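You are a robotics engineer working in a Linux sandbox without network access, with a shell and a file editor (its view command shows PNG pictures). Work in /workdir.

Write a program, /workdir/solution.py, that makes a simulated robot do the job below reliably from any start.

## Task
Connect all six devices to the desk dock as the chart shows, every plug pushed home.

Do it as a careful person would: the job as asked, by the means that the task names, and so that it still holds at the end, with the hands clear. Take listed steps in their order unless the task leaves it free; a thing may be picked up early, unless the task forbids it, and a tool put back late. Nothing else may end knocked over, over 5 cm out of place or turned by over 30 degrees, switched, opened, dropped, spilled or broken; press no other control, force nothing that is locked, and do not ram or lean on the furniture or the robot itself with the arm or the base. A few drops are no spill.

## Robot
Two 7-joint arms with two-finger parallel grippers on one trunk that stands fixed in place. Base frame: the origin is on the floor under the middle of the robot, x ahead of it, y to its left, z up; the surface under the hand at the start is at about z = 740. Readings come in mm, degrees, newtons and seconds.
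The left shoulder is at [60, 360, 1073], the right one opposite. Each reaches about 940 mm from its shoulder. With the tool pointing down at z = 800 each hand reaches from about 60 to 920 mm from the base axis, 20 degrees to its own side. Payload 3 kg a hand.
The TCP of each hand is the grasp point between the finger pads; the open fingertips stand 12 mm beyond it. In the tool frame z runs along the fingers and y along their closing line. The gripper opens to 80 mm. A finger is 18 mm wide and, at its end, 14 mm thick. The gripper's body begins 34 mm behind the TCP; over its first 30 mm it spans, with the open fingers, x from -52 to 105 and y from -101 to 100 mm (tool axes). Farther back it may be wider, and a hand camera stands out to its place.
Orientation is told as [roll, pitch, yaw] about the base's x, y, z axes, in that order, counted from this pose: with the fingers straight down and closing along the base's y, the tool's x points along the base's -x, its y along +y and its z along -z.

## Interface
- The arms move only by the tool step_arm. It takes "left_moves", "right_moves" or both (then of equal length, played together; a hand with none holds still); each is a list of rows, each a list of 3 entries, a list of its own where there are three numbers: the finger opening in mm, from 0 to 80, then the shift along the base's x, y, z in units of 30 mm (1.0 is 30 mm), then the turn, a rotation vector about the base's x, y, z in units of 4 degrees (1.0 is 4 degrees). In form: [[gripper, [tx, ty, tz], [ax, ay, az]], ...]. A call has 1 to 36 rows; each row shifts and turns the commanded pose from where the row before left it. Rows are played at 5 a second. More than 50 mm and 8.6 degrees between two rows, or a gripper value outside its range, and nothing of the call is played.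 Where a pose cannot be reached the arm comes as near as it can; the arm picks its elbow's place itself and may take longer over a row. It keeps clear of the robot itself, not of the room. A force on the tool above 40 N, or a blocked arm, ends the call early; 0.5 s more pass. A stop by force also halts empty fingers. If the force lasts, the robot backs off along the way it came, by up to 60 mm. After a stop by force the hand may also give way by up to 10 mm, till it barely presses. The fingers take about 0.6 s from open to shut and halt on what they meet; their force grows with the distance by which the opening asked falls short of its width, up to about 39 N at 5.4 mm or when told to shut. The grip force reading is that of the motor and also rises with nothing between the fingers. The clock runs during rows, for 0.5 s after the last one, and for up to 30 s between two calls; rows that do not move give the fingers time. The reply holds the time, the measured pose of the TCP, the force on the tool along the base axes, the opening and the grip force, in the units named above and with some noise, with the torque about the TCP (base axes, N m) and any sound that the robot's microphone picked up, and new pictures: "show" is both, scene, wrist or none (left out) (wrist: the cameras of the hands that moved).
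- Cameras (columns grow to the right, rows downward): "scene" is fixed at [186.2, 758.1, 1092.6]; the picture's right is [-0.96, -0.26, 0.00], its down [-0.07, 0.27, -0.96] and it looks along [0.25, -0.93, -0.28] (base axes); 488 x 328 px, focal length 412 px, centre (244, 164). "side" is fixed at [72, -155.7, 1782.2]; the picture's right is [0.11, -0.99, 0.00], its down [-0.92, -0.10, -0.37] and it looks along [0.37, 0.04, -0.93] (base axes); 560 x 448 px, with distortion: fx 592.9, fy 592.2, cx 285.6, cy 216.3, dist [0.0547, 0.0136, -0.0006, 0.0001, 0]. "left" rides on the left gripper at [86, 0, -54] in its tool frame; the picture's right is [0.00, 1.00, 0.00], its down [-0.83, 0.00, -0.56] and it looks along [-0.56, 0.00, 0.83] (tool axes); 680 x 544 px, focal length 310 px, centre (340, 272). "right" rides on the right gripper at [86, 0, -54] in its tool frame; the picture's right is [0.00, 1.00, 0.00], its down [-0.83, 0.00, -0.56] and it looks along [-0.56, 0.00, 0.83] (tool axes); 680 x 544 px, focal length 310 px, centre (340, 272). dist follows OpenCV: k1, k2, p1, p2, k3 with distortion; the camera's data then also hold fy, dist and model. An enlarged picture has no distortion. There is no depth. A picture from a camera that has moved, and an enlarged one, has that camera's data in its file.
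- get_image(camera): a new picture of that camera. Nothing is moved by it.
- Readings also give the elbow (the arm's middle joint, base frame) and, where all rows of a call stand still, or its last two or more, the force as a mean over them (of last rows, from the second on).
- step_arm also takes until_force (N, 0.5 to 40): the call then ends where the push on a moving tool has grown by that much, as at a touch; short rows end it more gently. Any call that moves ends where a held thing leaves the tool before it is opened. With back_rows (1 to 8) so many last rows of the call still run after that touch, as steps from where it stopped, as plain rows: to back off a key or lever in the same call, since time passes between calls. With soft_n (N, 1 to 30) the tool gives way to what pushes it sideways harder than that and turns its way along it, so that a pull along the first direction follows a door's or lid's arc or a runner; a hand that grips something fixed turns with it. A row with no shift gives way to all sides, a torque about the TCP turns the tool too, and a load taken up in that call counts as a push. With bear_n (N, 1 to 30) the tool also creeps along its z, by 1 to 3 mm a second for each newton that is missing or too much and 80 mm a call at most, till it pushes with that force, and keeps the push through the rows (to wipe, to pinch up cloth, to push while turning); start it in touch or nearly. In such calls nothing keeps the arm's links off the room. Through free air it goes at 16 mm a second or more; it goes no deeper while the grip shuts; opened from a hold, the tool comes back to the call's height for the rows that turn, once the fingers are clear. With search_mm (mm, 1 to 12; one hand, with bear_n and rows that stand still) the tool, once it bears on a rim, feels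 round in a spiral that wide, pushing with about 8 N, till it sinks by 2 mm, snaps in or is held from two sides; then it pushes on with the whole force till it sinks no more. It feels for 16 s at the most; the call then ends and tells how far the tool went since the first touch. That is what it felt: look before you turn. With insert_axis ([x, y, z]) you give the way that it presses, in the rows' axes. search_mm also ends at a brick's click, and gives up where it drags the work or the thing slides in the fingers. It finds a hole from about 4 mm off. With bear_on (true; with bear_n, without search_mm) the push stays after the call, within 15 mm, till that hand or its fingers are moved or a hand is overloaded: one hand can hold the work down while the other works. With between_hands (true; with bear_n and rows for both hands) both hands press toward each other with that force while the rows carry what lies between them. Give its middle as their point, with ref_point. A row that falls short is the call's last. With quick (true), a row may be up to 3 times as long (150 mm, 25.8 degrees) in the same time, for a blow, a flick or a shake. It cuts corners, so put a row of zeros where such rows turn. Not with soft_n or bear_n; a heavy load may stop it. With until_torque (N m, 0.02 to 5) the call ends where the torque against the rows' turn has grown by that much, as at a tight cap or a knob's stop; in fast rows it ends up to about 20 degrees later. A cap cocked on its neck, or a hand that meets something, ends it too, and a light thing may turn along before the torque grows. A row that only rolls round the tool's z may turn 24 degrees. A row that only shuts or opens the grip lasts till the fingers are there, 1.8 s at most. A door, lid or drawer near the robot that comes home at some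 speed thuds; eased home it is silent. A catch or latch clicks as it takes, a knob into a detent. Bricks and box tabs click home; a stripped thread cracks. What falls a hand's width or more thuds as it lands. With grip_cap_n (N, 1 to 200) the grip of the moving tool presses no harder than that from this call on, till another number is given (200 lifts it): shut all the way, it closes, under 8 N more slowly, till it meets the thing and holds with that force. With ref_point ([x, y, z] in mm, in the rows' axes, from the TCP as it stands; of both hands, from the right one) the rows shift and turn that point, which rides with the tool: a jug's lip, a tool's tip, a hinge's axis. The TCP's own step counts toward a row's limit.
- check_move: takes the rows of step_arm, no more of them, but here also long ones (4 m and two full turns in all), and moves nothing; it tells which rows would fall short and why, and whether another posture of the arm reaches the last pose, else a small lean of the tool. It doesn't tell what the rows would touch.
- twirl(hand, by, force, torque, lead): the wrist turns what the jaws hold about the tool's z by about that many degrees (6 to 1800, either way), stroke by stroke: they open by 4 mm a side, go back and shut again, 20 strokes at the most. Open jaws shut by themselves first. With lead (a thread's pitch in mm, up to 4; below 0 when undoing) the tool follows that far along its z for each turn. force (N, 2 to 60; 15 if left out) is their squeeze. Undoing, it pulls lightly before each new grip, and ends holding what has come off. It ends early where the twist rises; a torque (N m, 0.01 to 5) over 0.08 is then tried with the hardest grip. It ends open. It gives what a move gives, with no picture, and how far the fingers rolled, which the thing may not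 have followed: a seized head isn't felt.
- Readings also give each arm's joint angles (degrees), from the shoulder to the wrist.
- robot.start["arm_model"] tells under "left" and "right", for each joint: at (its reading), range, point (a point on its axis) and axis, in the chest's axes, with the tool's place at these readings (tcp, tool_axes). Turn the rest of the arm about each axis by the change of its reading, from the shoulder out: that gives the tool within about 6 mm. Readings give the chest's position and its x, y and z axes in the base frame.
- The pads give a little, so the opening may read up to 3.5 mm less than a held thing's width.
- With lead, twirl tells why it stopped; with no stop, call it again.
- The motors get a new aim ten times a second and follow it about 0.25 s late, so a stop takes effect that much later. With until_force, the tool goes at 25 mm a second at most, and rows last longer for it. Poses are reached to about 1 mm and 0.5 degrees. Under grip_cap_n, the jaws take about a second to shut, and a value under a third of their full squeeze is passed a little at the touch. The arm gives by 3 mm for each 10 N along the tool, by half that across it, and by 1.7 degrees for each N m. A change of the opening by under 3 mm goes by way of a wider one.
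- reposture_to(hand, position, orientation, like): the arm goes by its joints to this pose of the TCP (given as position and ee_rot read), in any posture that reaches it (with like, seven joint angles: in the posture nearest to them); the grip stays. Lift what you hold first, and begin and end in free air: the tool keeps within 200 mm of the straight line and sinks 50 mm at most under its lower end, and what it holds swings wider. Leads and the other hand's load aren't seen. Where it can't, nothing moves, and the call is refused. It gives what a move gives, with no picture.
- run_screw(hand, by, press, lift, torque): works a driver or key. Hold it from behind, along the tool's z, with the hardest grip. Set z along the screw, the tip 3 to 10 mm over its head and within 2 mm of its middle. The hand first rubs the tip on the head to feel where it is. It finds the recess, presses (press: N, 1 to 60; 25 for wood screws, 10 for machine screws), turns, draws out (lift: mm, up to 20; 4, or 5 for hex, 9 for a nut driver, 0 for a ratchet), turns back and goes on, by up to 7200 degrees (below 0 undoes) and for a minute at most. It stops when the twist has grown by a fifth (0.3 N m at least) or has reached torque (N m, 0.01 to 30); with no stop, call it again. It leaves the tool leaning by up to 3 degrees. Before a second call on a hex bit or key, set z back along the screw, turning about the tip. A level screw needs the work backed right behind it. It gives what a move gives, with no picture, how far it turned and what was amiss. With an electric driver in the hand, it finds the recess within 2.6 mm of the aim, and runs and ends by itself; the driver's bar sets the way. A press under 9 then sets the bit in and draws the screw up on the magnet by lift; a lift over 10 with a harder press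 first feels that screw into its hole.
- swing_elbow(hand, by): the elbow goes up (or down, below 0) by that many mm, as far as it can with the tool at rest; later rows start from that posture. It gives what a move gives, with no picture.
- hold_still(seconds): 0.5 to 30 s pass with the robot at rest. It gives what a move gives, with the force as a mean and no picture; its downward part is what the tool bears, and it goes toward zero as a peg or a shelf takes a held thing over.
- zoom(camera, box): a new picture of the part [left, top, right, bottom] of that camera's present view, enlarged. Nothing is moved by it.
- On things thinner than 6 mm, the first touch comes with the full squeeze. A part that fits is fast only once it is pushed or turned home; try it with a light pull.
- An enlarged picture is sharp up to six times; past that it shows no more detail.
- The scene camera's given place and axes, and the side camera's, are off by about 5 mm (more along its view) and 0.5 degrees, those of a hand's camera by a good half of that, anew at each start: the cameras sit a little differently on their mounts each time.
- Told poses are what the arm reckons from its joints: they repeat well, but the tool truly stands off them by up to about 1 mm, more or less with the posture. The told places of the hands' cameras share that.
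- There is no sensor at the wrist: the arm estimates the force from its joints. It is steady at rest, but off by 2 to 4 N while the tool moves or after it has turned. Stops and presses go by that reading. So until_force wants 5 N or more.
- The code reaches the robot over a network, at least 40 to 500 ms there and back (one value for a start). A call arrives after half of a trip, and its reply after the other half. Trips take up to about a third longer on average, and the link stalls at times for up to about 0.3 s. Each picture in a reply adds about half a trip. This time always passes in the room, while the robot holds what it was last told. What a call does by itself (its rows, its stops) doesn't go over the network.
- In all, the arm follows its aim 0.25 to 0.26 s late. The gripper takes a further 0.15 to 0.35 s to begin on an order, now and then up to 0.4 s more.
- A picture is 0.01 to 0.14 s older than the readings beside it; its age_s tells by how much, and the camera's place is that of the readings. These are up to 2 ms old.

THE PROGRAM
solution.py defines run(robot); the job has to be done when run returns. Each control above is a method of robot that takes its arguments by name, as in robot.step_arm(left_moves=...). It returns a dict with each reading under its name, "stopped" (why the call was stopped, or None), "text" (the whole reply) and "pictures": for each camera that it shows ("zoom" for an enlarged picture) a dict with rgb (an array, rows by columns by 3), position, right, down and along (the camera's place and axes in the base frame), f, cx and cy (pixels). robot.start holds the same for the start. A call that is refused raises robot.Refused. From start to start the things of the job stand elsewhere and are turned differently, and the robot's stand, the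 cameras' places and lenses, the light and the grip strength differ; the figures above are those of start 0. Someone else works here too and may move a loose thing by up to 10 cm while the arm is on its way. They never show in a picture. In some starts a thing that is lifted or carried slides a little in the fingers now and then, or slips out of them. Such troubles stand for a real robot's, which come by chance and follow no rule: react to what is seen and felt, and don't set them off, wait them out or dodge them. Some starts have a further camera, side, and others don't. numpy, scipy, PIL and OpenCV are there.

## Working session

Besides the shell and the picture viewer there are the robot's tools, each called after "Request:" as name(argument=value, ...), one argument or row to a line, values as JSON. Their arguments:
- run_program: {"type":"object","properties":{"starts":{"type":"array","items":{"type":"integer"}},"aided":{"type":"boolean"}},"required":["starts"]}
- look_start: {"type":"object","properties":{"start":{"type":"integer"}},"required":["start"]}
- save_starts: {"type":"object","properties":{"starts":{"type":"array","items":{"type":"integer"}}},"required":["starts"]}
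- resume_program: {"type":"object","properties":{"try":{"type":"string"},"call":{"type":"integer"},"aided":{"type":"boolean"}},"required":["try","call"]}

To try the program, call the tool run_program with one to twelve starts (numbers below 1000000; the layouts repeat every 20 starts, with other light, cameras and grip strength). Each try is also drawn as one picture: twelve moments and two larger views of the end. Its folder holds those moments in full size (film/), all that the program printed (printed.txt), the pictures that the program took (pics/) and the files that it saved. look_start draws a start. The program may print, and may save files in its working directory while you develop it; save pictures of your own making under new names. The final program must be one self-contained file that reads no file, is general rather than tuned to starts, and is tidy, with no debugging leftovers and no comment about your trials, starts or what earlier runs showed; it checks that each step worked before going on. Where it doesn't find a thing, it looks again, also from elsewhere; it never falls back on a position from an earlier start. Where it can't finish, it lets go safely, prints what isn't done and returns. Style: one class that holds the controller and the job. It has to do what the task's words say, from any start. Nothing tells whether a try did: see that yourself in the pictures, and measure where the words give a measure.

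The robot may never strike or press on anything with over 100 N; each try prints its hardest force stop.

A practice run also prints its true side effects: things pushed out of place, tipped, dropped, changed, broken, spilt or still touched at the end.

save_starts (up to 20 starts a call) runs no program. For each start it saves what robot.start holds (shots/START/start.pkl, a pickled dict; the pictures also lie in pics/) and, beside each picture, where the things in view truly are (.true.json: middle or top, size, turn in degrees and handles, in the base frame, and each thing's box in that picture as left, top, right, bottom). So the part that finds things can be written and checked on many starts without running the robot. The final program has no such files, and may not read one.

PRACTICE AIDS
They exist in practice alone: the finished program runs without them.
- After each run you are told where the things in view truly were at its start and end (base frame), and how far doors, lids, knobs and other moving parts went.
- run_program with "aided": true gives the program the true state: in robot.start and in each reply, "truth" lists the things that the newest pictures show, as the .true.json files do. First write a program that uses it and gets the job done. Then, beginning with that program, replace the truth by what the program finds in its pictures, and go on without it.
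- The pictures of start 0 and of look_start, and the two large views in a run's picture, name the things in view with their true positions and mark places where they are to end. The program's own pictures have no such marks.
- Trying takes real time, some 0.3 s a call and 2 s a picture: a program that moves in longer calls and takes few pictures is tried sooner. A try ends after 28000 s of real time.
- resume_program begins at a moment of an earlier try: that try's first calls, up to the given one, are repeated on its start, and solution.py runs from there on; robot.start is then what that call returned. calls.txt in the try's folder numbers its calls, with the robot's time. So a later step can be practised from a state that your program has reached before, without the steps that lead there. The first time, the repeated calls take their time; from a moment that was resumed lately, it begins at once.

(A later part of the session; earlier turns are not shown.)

```bash
cd /workdir; ls; wc dev/p1.py dev/p2.py; cat dev/p1.py
```

```text
dev
mont.py
pics
runs
shots
solution.py
start0
v
  559  3827 30512 dev/p1.py
  640  4124 36097 dev/p2.py
 1199  7951 66609 total
"""Connects six devices to a desk dock with two arms and their hand cameras.

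Lengths are in mm, angles in degrees. A thing's pose is (x, y, yaw) of the middle of its front on
the desk: for a device the face with the port, for a plug the end of its body that carries the tip.
A hand's pose is (position, rotation matrix); its lean is how far it tilts back toward the robot.
"""
import itertools
from types import SimpleNamespace as Thing

import cv2
import numpy as np
from scipy.optimize import linear_sum_assignment
from scipy.spatial import ConvexHull
from scipy.spatial.transform import Rotation

DESK = 740.
AHEAD, LEFT, UP = np.eye(3)
HANDS = {'left': 1, 'right': -1}

# Joint angles of an arm at rest, and at work with its elbow tucked in, away from the wall.
RESTING = (0, -44, 0, 146, 0, 78, 0)
TUCKED = (-55, -45, 80, 145, 50, 60, -20)

# Colours are tones: log brightness, redness and yellowness, counted from the grey of the fingers.
TONE = np.float32([[1 / 3, 1 / 3, 1 / 3], [1, -1, 0], [0, 1, -1]])
WOOD = Thing(tone=(-.95, .27, .38), spread=(.65, .06, .1))

# The chart: each lead, the device that it serves, its plug, the outline of its ports, and how far
# from them its loop lies when both ends are in.
LEADS = {
    'black': Thing(device='power bank', width=12, height=11, tip=9, port=(8., 8.), loop=145,
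                   tone=(-1.65, .05, .04), spread=(.45, .06, .08)),
    'blue': Thing(device='drive', width=16, height=11, tip=9, port=(14.6, 7.), loop=150,
                  tone=(-1.05, -.45, -.52), spread=(.5, .2, .2)),
    'yellow': Thing(device='router', width=16, height=14, tip=13, port=(14.4, 10.6), loop=190,
                    tone=(-.7, .21, 1.45), spread=(.5, .1, .38)),
    'white': Thing(device='projector', width=20, height=11, tip=9, port=(16.6, 7.), loop=195,
                   tone=(-.17, .05, .07), spread=(.3, .06, .08)),
    'red': Thing(device='microphone', width=12, height=11, tip=7, port=(10.9, 5.1), loop=140,
                 tone=(-1.3, 1.3, .17), spread=(.5, .3, .16)),
    'green': Thing(device='speaker', width=12, height=11, tip=14, port=(6., 6.), loop=140,
                   tone=(-1.2, -.58, .64), spread=(.5, .22, .2))}
BODY, BOOT, BOOT_WIDTH = 28., 9., 7.
PORT_HEIGHT, BAR_HEIGHT = 28., 10.5
SOCKETS = dict(zip(LEADS, (95., 57., 19., -19., -57., -95.)))

# Width, depth, height, tone of the top, and parts that stand out (x0, x1, y0, y1, z0, z1, radius).
DEVICES = {
    'dock': (236, 84, 62, (-1.05, .04, .03), []),
    'speaker': (70, 78, 116, (-.25, .29, .1), [(-4, 0, -28, 28, 48, 106, 1)]),
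    'projector': (72, 92, 78, (-.15, .08, .19), [(-6, 0, -32, -2, 42, 72, 1)]),
    'drive': (48, 97, 118, (-1.46, .05, .05), []),
    'power bank': (66, 84, 62, (-.5, .03, .03), []),
    'router': (72, 83, 132, (0, .04, .07), [(68, 76, 18, 26, 132, 198, 3), (68, 76, -26, -18, 132, 198, 3)]),
    'microphone': (66, 72, 54, (-1.7, .09, .09), [(14.5, 57.5, -21.5, 21.5, 80, 176, 21.4)])}

# The hand as convex parts in the tool frame; the y of a finger's parts counts from its pad.
FINGER = [np.array([(x, y, z) for x in (-9, 9) for y, z in ((0, 11.7), (14, 11.7), (0, -6), (14.5, -6))]),
          np.array([(x, y, z) for x in (-11, 11) for y, z in ((8, -7), (16, -7), (17, -36), (44, -29), (44, -36))])]
PALM = [np.array(list(itertools.product((-23, 23), (-101, 101), (-35, -100)))),
        np.array(list(itertools.product((-52, -23), (-15, 15), (-45, -82)))),
        np.array([(x, y, z) for y in (-22, 22) for x, z in ((88, -48), (105, -69), (85, -95), (23, -95), (23, -72))]),
        np.array(list(itertools.product((-50, 50), (-50, 50), (-100, -260))))]
CAMERA = np.array([86., 0., -54.])
PAD_EDGES = np.array([[[9, 9.6, 8.2], [9, 9.6, -5.9]], [[9, 8.45, -6.05], [-9, 8.45, -6.1]],
                      [[-9, 8.45, -5.7], [-9, .4, -5.55]], [[7.5, 9.7, 10.6], [7, .3, 10.6]]])
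PAD_MIDDLE = np.array([9., 4., -3.])
FINGER_GREY = np.array([(9, y, z) for y, z in ((12, 4), (12, 0), (12, -3), (15, -9), (18, -12), (21, -15))])


def heading(yaw):
    return np.array([np.cos(np.radians(yaw)), np.sin(np.radians(yaw)), 0.])


def tool_axes(roll, pitch, yaw):
    return Rotation.from_euler('xyz', [roll, pitch, yaw], degrees=True).as_matrix() * [-1, 1, -1]


def stance(position, lean, yaw=0.):
    return np.array(position, float), tool_axes(0, -lean, yaw)


def lean_of(pose):
    return np.degrees(np.arcsin(-pose[1][2, 0]))


def moved(pose, shift):
    return pose[0] + shift, pose[1]


def offset(start, goal):
    """The shift and the turn, as a rotation vector, that lead from one hand pose to another."""
    return goal[0] - start[0], Rotation.from_matrix(goal[1] @ start[1].T).as_rotvec(degrees=True)


def along(route):
    """Closely spaced hand poses along a route."""
    poses = [route[0]]
    for start, goal in zip(route, route[1:]):
        shift, turn = offset(start, goal)
        count = int(max(np.linalg.norm(shift) / 10, np.linalg.norm(turn) / 4)) + 1
        poses += [(start[0] + t * shift, Rotation.from_rotvec(t * turn, degrees=True).as_matrix() @ start[1])
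                  for t in np.arange(1, count + 1) / count]
    return poses


def holding(grip, pose, height, gap=0.):
    """The hand's pose that has the gripped thing at that pose and height, or gap short of it."""
    return stance(spot(pose, grip.ahead - gap, 0, height + grip.above), grip.lean, pose[2])


def placed(points, poses):
    """Points of a thing's own frame in the base frame, one set for each pose."""
    poses = np.atleast_2d(poses)
    c, s = np.cos(np.radians(poses[:, 2:])), np.sin(np.radians(poses[:, 2:]))
    x, y, z = np.reshape(points, (-1, 3)).T
    return np.stack([poses[:, :1] + c * x - s * y, poses[:, 1:2] + s * x + c * y, DESK + z + 0 * c], -1)


def spot(pose, x, y, z):
    return placed([x, y, z], pose)[0, 0]


def local(points, pose):
    return (points - [pose[0], pose[1], DESK]) @ np.array([heading(pose[2]), heading(pose[2] + 90), UP]).T


def block(x0, x1, y0, y1, z0, z1, radius):
    low, high = np.array([x0, y0, z0], float), np.array([x1, y1, z1], float)
    return Thing(middle=(low + high) / 2, half=(high - low) / 2, radius=radius)


def corners(box):
    return box.middle + box.half * np.array(list(itertools.product((-1, 1), repeat=3)))


def skin(box, pitch):
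    """Points spread over a rounded box."""
    grid = np.stack(np.meshgrid(*[np.linspace(-h, h, int(2 * h / pitch) + 2) for h in box.half]), -1)
    points = grid[(np.abs(grid) >= box.half - 1e-6).any(-1)]
    core = np.clip(points, box.radius - box.half, box.half - box.radius)
    return box.middle + core + box.radius * (points - core) / np.linalg.norm(points - core, axis=1, keepdims=True)


def outline(box, eye, count=8):
    """The silhouette of a rounded box as seen from eye: points and their outward normals."""
    core, points, normals = box.half - box.radius, [], []
    for k, sign in itertools.product(range(3), itertools.product((-1, 1), repeat=2)):
        across = [(k + 1) % 3, (k + 2) % 3]
        corner = box.middle[across] + core[across] * sign
        a, b = corner - eye[across]
        if core[k] >= 1 and a * b * sign[0] * sign[1] < 0:
            line, normal = np.zeros((2, count, 3))
            line[:, across], line[:, k] = corner, box.middle[k] + core[k] * np.linspace(-1, 1, count)
            normal[:, across] = np.abs([b, a]) * sign / np.hypot(a, b)
            points.append(line + box.radius * normal)
            normals.append(normal)
    return np.reshape(points, (-1, 3)), np.reshape(normals, (-1, 3))


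def project(view, points):
    q = (points - view.eye) @ view.axes.T
    return view.centre + view.f * q[..., :2] / np.maximum(q[..., 2:], 1.) - .5


def sample(image, pixels):
    return cv2.remap(image, pixels.astype(np.float32), None, cv2.INTER_LINEAR)


def softened(view, image, size, place):
    """The image blurred to suit details of that size in mm at that place."""
    return cv2.GaussianBlur(image, (0, 0), max(.6 * size * view.f / np.linalg.norm(view.eye - place), .3))


def visible(view, points, things, margin=0.):
    """Which points are in the picture and behind neither the hand nor one of the things."""
    seen = sample(view.clear, project(view, points)) > .99
    for thing in things:
        start = local(view.eye, thing.pose)
        way = local(points, thing.pose) - start + 1e-6
        for box in thing.boxes:
            a, b = ((box.middle + side * (box.half + margin) - start) / way for side in (-1, 1))
            near, far = np.minimum(a, b).max(-1), np.maximum(a, b).min(-1)
            seen &= ~((near < far) & (near < .99) & (far > 0))
    return seen


def likeness(tones, tone, spread):
    return np.exp(-.5 * (((tones - np.float32(tone)) / np.float32(spread)) ** 2).sum(-1))


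def level(area, height, cell):
    x, y = np.mgrid[area[0]:area[1]:cell, area[2]:area[3]:cell]
    return np.stack([x, y, np.full_like(x, DESK + height)], -1)


def climb(score, start, steps, reach=2, rounds=2):
    """Maximises a score, which takes many candidates at once, on ever finer grids."""
    grid = np.array(list(itertools.product(*[range(-reach, reach + 1) if step else [0] for step in steps])))
    grid, best = grid[np.argsort(np.abs(grid).sum(1), kind='stable')], np.array(start, float)
    for k in range(rounds):
        tried = best + grid * np.array(steps) / 2 ** k
        values = score(tried)
        best = tried[np.argmax(values)]
    return best, values.max()


def encloses(colour, other):
    """Whether one lead's loop lies round the other's."""
    return SOCKETS[other] / SOCKETS[colour] > 1


def on_finger(points, side, opening):
    return (points + LEFT * opening / 2) * [1, side, 1]


class DockJob:
    def __init__(self, robot):
        self.robot, self.state = robot, robot.start
        self.opening = dict.fromkeys(HANDS, 80.)
        self.load = dict.fromkeys(HANDS)
        self.mount, self.grey = {}, {}
        self.finger_planes, self.palm_planes = ([np.unique(ConvexHull(part).equations.round(4), axis=0)
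                                                 for part in parts] for parts in (FINGER, PALM))
        self.devices = {name: self.new_device(name) for name in DEVICES}
        self.dock = self.devices['dock']
        self.rail = self.middle = None
        self.stops = []
        self.ports = [Thing(colour=colour, device=device, offset=place, side=np.sign(socket),
                            filled=False, pressed=False, tries=0)
                      for colour, socket in SOCKETS.items()
                      for device, place in ((self.dock, socket), (self.devices[LEADS[colour].device], 0.))
                      if device.name != 'power bank']
        self.plugs, self.misses = [], dict.fromkeys(LEADS, 0)
        self.cables = np.zeros((0, 3))

    # ------------------------------------------------------------------ the things on the desk

    @staticmethod
    def new_device(name):
        width, depth, height, tone, parts = DEVICES[name]
        boxes = [block(0, depth, -width / 2, width / 2, 0, height, 4.)] + [block(*part) for part in parts]
        return Thing(name=name, width=width, depth=depth, height=height, tone=tone, boxes=boxes, pose=None,
                     seated=False, skin=np.vstack([skin(box, 5.) for box in boxes]))

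    @staticmethod
    def new_plug(colour, pose, axis=None):
        lead = LEADS[colour]
        w, h = lead.width / 2, lead.height / 2
        z = h if axis is None else axis
        boxes = [block(-BODY, 0, -w, w, z - h, z + h, 1.8), block(-BODY - BOOT, -BODY, -3.5, 3.5, z - 3.5, z + 3.5, 1),
                 block(0, lead.tip, 3 - w, w - 3, z - 3, z + 3, 1)]
        return Thing(colour=colour, lead=lead, pose=np.array(pose, float), axis=z, boxes=boxes, quality=0.,
                     skin=np.vstack([skin(box, 3.) for box in boxes]))

    @staticmethod
    def port_pose(port):
        return np.r_[spot(port.device.pose, 0, port.offset, 0)[:2], port.device.pose[2]]

    def standing(self, but=None):
        return [device for device in self.devices.values() if device.pose is not None and device is not but]

    def plugged(self, *but):
        return [self.new_plug(port.colour, self.port_pose(port), PORT_HEIGHT) for port in self.ports
                if port.filled and not any(port is other for other in but)]

    def intrusion(self, colour, plug, margin):
        """How near a loose plug comes to lying under another lead, or within a loop that its own must go round."""
        device = self.devices[LEADS[colour].device]
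        if colour == plug.colour or device.pose is None:
            return 0.
        x, y = self.dock.pose[0], self.dock.pose[1] + SOCKETS[colour]
        turn = np.linspace(0, np.pi, 20)
        bow = np.c_[x - 85 - (LEADS[colour].loop - 85) * np.sin(turn), y + (device.pose[1] - y) * np.sin(turn / 2) ** 2]
        loop = np.float32([(x + 60, y), *bow, (x + 60, device.pose[1])])
        inside = np.array([cv2.pointPolygonTest(loop, spot(plug.pose, -back, 0, 0)[:2].tolist(), True)
                           for back in (0, BODY / 2, BODY)])
        return max(margin + (-np.abs(inside) if encloses(colour, plug.colour) else inside).max(), 0.)

    def obstacles(self, *but):
        """Points on everything that the hand has to keep clear of."""
        things = [thing for thing in self.standing() + self.plugs + self.plugged(*but)
                  if not any(thing is other for other in but)]
        clouds = [placed(thing.skin, thing.pose)[0] for thing in things]
        if self.rail is not None:
            across, height = (a.reshape(-1, 1) for a in np.mgrid[-220:221:10, 0:281:8])
            chart = across * LEFT + height * UP + (16 + .58 * height) * AHEAD
            rail = skin(block(0, 9, -460, 460, 40, 50, 1), 8.)
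            clouds.append(np.vstack([chart, rail]) + [self.rail, self.middle, DESK])
        return np.vstack(clouds + [np.zeros((0, 3))])

    def clearance(self, poses, opening, cloud, load=None):
        """For each pose, how far the hand and what it holds stay from the cloud, 30 mm at most."""
        rooms = []
        for position, axes in poses:
            near = (cloud[np.abs(cloud - position - 30 * UP).max(1) < 220] - position) @ axes
            folded = np.c_[near[:, 0], np.abs(near[:, 1]) - opening / 2, near[:, 2]]
            parts = [(folded, p) for p in self.finger_planes] + [(near, p) for p in self.palm_planes]
            rooms.append(min((planes[:, :3] @ points.T + planes[:, 3:]).max(0).min(initial=30.)
                             for points, planes in parts + ([(near, load.planes)] if load else [])))
        return np.array(rooms)

    @staticmethod
    def as_load(thing, pose):
        """A thing's hull in the frame of a hand at that pose."""
        points = (placed([corners(box) for box in thing.boxes], thing.pose)[0] - pose[0]) @ pose[1]
        return Thing(thing=thing, corners=points, planes=np.unique(ConvexHull(points).equations.round(4), axis=0))
< truncated lines 320-332 >
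..., [680, 544] - size).astype(int)
            picture = self.robot.zoom(camera=hand, box=[*corner.tolist(), *(corner + size).tolist()])['pictures']['zoom']
        u, _, v = np.linalg.svd(np.array([picture[k] for k in ('right', 'down', 'along')], float))
        view = Thing(hand=hand, rgb=picture['rgb'], eye=np.array(picture['position'], float), axes=u @ v, f=picture['f'],
                     centre=np.array([picture['cx'], picture['cy']]), pose=self.pose(hand),
                     opening=self.state[hand + '_gripper_width'], load=self.load[hand])
        return self.develop(view)

    def develop(self, view):
        hand, (tcp, axes) = view.hand, view.pose
        tones = np.log(cv2.GaussianBlur(view.rgb.astype(np.float32), (0, 0), .6) + 4) @ TONE.T
        if hand not in self.mount:
            self.mount[hand] = self.mount_error(view, tones[..., 0])
        sight = (tcp - view.eye) / np.linalg.norm(tcp - view.eye)
        view.eye = view.eye + axes @ self.mount[hand][:3]
        view.axes = view.axes @ Rotation.from_rotvec(sight * self.mount[hand][3], degrees=True).as_matrix().T
        if hand not in self.grey:
            spots = np.array([on_finger(FINGER_GREY, side, view.opening) for side in (-1, 1)])
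            self.grey[hand] = np.median(sample(tones, project(view, tcp + spots @ axes.T)), (0, 1))
        view.tones = tones - self.grey[hand]
        view.clear, view.shares = np.ones(tones.shape[:2], np.float32), None
        parts = [on_finger(part, side, view.opening) for part in FINGER for side in (-1, 1)]
        for part in parts + [np.maximum(PALM[0], [-99, -999, -60])] + ([view.load.corners] if view.load else []):
            hull = cv2.convexHull(project(view, tcp + part @ axes.T).round().astype(np.int32))
            cv2.fillConvexPoly(view.clear, hull, 0)
        view.clear = cv2.erode(view.clear, np.ones((7, 7), np.uint8))
        return view

    @staticmethod
    def mount_error(view, brightness):
        """How the camera sits off its told place (shift, roll), from the edges of the finger pads."""
        tcp, axes = view.pose
        points, inward = [], []
        for side, (a, b) in itertools.product((-1, 1), PAD_EDGES):
            line = tcp + on_finger(np.vstack([np.linspace(a, b, 10)[1:-1], PAD_MIDDLE]), side, view.opening) @ axes.T
            pixels = project(view, line)
            normal = (pixels[-2] - pixels[0])[::-1] * [1, -1]
            points.append(line[:-1])
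            inward += [normal * np.sign(normal @ (pixels[-1] - pixels[0])) / np.linalg.norm(normal)] * 8
        points, inward = np.vstack(points), np.array(inward)
        swing = np.radians(np.cross((tcp - view.eye) / np.linalg.norm(tcp - view.eye), points - tcp))
        weights, error = np.tile(np.repeat([1, 1, .5, .5], 8), 2), np.zeros(4)
        for gap, steps, reach, rounds in ((3., (1.5, 1.5, 1.5, 0), 7, 1), (1., (.4, .4, .4, .2), 2, 4)):
            soft = cv2.GaussianBlur(brightness, (0, 0), gap * .6)

            def score(errors):
                pixels = project(view, points - errors[:, None, :3] @ axes.T - errors[:, None, 3:] * swing)
                return (sample(soft, pixels - gap * inward) - sample(soft, pixels + gap * inward)) @ weights
            error, _ = climb(score, error, steps, reach, rounds)
        return error

    @staticmethod
    def share(view, colour):
        """For each pixel, how surely it shows that lead, or the desk, rather than something else."""
        if view.shares is None:
            odds = {name: likeness(view.tones, kind.tone, kind.spread) ** .5 for name, kind in {**LEADS, 'wood': WOOD}.items()}
            total = sum(odds.values()) + .03
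            view.shares = {name: odd / total for name, odd in odds.items()}
        return view.shares[colour]

    # ------------------------------------------------------------------ finding devices

    def fit_device(self, views, device, pose, gaps):
        """Moves the device's outline onto the edges in the pictures; gives its pose and the contrast."""
        others, quality = self.standing(device) + self.plugged(), 0.
        if self.rail is not None:
            others.append(Thing(pose=(self.rail, self.middle, 0), boxes=[block(4, 9, -449, 449, 0, 50, 0)]))
        boxes = [box for box in device.boxes if box.half.min() > 10]
        for gap in gaps:
            seen = []
            for view in views:
                soft = softened(view, view.tones, gap, spot(pose, 0, 0, device.height / 2)) * np.float32([1, 2, 2])
                for box in boxes:
                    points, normals = outline(box, local(view.eye, pose), 10)
                    own = Thing(pose=pose, boxes=[other for other in boxes if other is not box])
                    use = visible(view, placed(points, pose), others + [own])[0]
                    if use.sum() >= 5:
                        seen.append((view, soft, (points - gap * normals)[use], (points + gap * normals)[use]))
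            if not seen:
                return pose, 0.

            def score(poses):
                steps = [sample(soft, project(view, placed(inner, poses))) - sample(soft, project(view, placed(outer, poses)))
                         for view, soft, inner, outer in seen]
                return np.sqrt(np.linalg.norm(np.hstack(steps), axis=-1)).mean(1)
            pose, quality = climb(score, pose, np.array([.8, .8, 80 / max(device.width, device.depth)]) * gap)
        return pose, quality

    def find_device(self, views, device, least=.63):
        """Searches the desk for a top of the device's colour and size; tells whether there is one."""
        cell, others = 3., self.standing(device)
        area = (400, 1000, -700, 650) if self.rail is None else (self.rail - 290, self.rail + 240, self.middle - 600, self.middle + 560)
        plane, votes, count = level(area, device.height, cell), 0., .3
        for view in views:
            seen = visible(view, plane, others)
            votes = votes + seen * likeness(sample(view.tones, project(view, plane)), device.tone, (.4, .07, .08))
            count = count + seen
        chart = (votes / count).astype(np.float32)
        if self.rail is not None:
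            chart[(plane[..., 0] > self.rail + 10) & (np.abs(plane[..., 1] - self.middle) < 200)] = 0
        for other in others:
            q = local(plane, other.pose)
            chart[(np.abs(q[..., 0] - other.depth / 2) < other.depth / 2) & (np.abs(q[..., 1]) < other.width / 2)] = 0
        reach = int(np.hypot(device.depth, device.width) / 2 / cell) + 6
        around, yaws, fits = level(np.array([-reach, reach + .5] * 2) * cell, 0, cell), np.arange(-48, 49, 6.), []
        for yaw in yaws:
            out = (np.abs(local(around, (0, 0, yaw))[..., :2]) - [device.depth / 2, device.width / 2]).max(-1)
            inside, ring = out < -cell / 2, (out > cell) & (out < 15)
            fits.append(cv2.filter2D(chart, -1, np.float32(inside / inside.sum() - ring / ring.sum()), borderType=cv2.BORDER_CONSTANT))
        fits, tried = np.array(fits), []
        for _ in range(4):
            k, i, j = np.unravel_index(np.argmax(fits), fits.shape)
            if tried and fits[k, i, j] < .7 * tried[0][2]:
                break
            pose = np.r_[plane[i, j, :2] - heading(yaws[k])[:2] * device.depth / 2, yaws[k]]
            tried.append((*self.fit_device(views, device, pose, (5, 3, 1.5, 1)), fits[k, i, j]))
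            fits[max(k - 2, 0):k + 3, max(i - 5, 0):i + 6, max(j - 5, 0):j + 6] = 0
        pose, contrast, match = max(tried, key=lambda t: t[1] + .4 * t[2])
        self.note('found', device.name, pose, round(contrast, 2), round(match, 2))  #D
        if contrast + .4 * match < least or match < .1:
            return False
        device.pose, device.seated = pose, False
        return True

    def confirm(self, views, device):
        """Tells whether the device stands about where it is thought to, and puts its pose right."""
        if device.pose is None:
            return False
        pose, quality = self.fit_device(views, device, device.pose, (4, 2.5, 1.5, 1))
        change = np.abs(pose - device.pose).max()
        self.note('confirm', device.name, device.pose, '->', pose, round(quality, 2))  #D
        if quality < .48 or change > 10:
            return False
        if change > 4 or not device.seated:
            device.pose, device.seated = pose, False
        return True

    def find_port(self, view, port, reach):
        """How far to the left of its supposed place the port is seen, and how clearly."""
        pose, half = self.port_pose(port), np.array(LEADS[port.colour].port) / 2
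        if half[0] == half[1]:
            normals = np.array([heading(a)[:2] for a in range(0, 360, 15)])
            rim = normals * half
        else:
            along = np.linspace(-.6, .6, 6)
            rim = np.array([p for s in (-1, 1) for t in along for p in ((s, t), (t, s))])
            normals, rim = np.trunc(rim), rim * half
        rim, hole = (np.c_[np.zeros(len(rim)), rim - inset * normals + [0, PORT_HEIGHT]] for inset in (.3, 1.5))
        soft = softened(view, np.ascontiguousarray(view.tones[..., 0]), .3, spot(pose, 0, 0, PORT_HEIGHT))

        def score(shifts):
            shifts = shifts[:, :1, None] * heading(pose[2] + 90) + shifts[:, 1:, None] * UP
            a, b = (project(view, placed(points, pose) + shifts) for points in (rim, hole))
            seen = sample(view.clear, a) > .99
            return (seen * np.tanh(3 * (sample(soft, a) - sample(soft, b)))).sum(1) / np.maximum(seen.sum(1), 14)
        grid = np.mgrid[-reach:reach + .01:.4, -4:6.01:.4].reshape(2, -1).T
        return climb(score, grid[np.argmax(score(grid))], (.15, .15), 2, 1)

    # ------------------------------------------------------------------ finding plugs

    def plug_score(self, views, plug, things, gap):
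        """A batched score of poses near the plug's: its colour inside the outline and on the lead, not beyond."""
        axis, terms = plug.boxes[0].middle[2], []
        tail = np.array([(-BODY - d, 0, axis - d / 12) for d in (3, 6, 9, 12, 16, 20)])
        beyond = np.array([(plug.lead.tip + d, 0, axis - d / 12) for d in (2, 5, 8, 11, 14, 17)])
        if axis == PORT_HEIGHT:
            beyond = tail + np.outer([9, -9] * 3, LEFT)
        for view, soft in views:
            points, normals = outline(plug.boxes[0], local(view.eye, plug.pose), 6)
            inner, outer = np.vstack([points - gap * normals, tail]), np.vstack([points + gap * normals, beyond])
            weight = np.r_[np.ones(len(points)), np.full(len(tail), .6)]
            terms.append((view, soft, inner, outer, weight * visible(view, placed(inner, plug.pose), things)[0], weight.sum()))
        total = max(sum(term[4].sum() for term in terms), .8 * terms[0][5])

        def score(poses):
            return sum((sample(soft, project(view, placed(inner, poses))) - sample(soft, project(view, placed(outer, poses)))) @ weight
                       for view, soft, inner, outer, weight, _ in terms) / total
        return score

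    def fit_plug(self, views, plug, things, gaps):
        for gap in gaps:
            soft = [(view, softened(view, self.share(view, plug.colour), gap * .6, spot(plug.pose, 0, 0, 0))) for view in views]
            plug.pose, plug.quality = climb(self.plug_score(soft, plug, things, gap), plug.pose, np.array([.7, .6, 2]) * gap)
        return plug

    def find_plugs(self, views, colour, plane, chart):
        """The loose plugs that explain the blobs in a colour's chart of the desk."""
        things, found = self.standing() + self.plugged(), []
        blobs = cv2.GaussianBlur(cv2.morphologyEx(chart, cv2.MORPH_OPEN, np.ones((5, 5), np.uint8)), (0, 0), 4)
        for _ in range(5):
            i, j = np.unravel_index(np.argmax(blobs), blobs.shape)
            if blobs[i, j] < .1:
                break
            place = plane[i, j]
            blobs[np.linalg.norm(plane - place, axis=-1) < 20] = 0
            near = [view for view in views if visible(view, place[None, None], things)[0, 0]] or views
            near = sorted(near, key=lambda view: np.linalg.norm(view.eye - place))[:2]
            soft = [(view, softened(view, self.share(view, colour), 1.5, place)) for view in near]
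            plug, tried = self.new_plug(colour, (0, 0, 0)), []
            for yaw in range(-105, 106, 15):
                plug.pose = np.r_[place[:2] + heading(yaw)[:2] * BODY / 2, yaw]
                tried.append(climb(self.plug_score(soft, plug, things, 2.5), plug.pose, (2.5, 2.5, 0), 3, 1))
            plug.pose = max(tried, key=lambda t: t[1])[0]
            found.append(self.fit_plug(near, plug, things, (2.5, 1.5, 1)))
            plug.quality = self.plug_score(soft, plug, things, 2.5)(plug.pose[None])[0]
        return found

    def loose(self, colour):
        return [plug for plug in self.plugs if plug.colour == colour]

    def open_ports(self, colour):
        return [port for port in self.ports if port.colour == colour and not port.filled]

    def scan(self, views, area, least=.33):
        """Brings the loose plugs and the cables in an area of the desk up to date."""
        things, plane, plugs = self.standing() + self.plugged(), level(area, 6, 1.5), []
        weights = [visible(view, plane, things, 2.) * (100 / np.linalg.norm(plane - view.eye, axis=-1)) ** 6 for view in views]
        pixels, total = [project(view, plane) for view in views], sum(weights)

        def chart(colour):
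            votes = sum(weight * sample(self.share(view, colour), p) for view, weight, p in zip(views, weights, pixels))
            return np.float32(votes / (total + 1e-12))

        def in_sight(plug):
            points = placed(corners(plug.boxes[0]), plug.pose)
            inside = (points[..., :2] > area[::2]).all() and (points[..., :2] < area[1::2]).all()
            return inside and any(visible(view, points, things).all() for view in views)
        for colour in LEADS:
            wanted, kept = len(self.open_ports(colour)), []
            found = self.find_plugs(views, colour, plane, chart(colour)) if wanted else []
            self.note('  cand', colour, *[f'{p.pose.round()}{p.quality:.2f}' for p in found]) if found else 0  #D
            found = sorted((plug for plug in found if plug.quality > least), key=lambda plug: -plug.quality)
            for plug in found + [plug for plug in self.loose(colour) if not in_sight(plug)]:
                middle = spot(plug.pose, -BODY / 2, 0, 0)
                if all(np.linalg.norm(middle - spot(other.pose, -BODY / 2, 0, 0)) > 18 for other in kept):
                    kept.append(plug)
            plugs += sorted(kept, key=lambda plug: -plug.quality)[:wanted]
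        self.plugs = plugs
        bare = np.all([visible(view, plane, plugs, 2.) | (weight < total / 2) for view, weight in zip(views, weights)], 0)
        self.cables = plane[(chart('wood') < .3) & (total > 0) & bare] - 1.5 * UP
```

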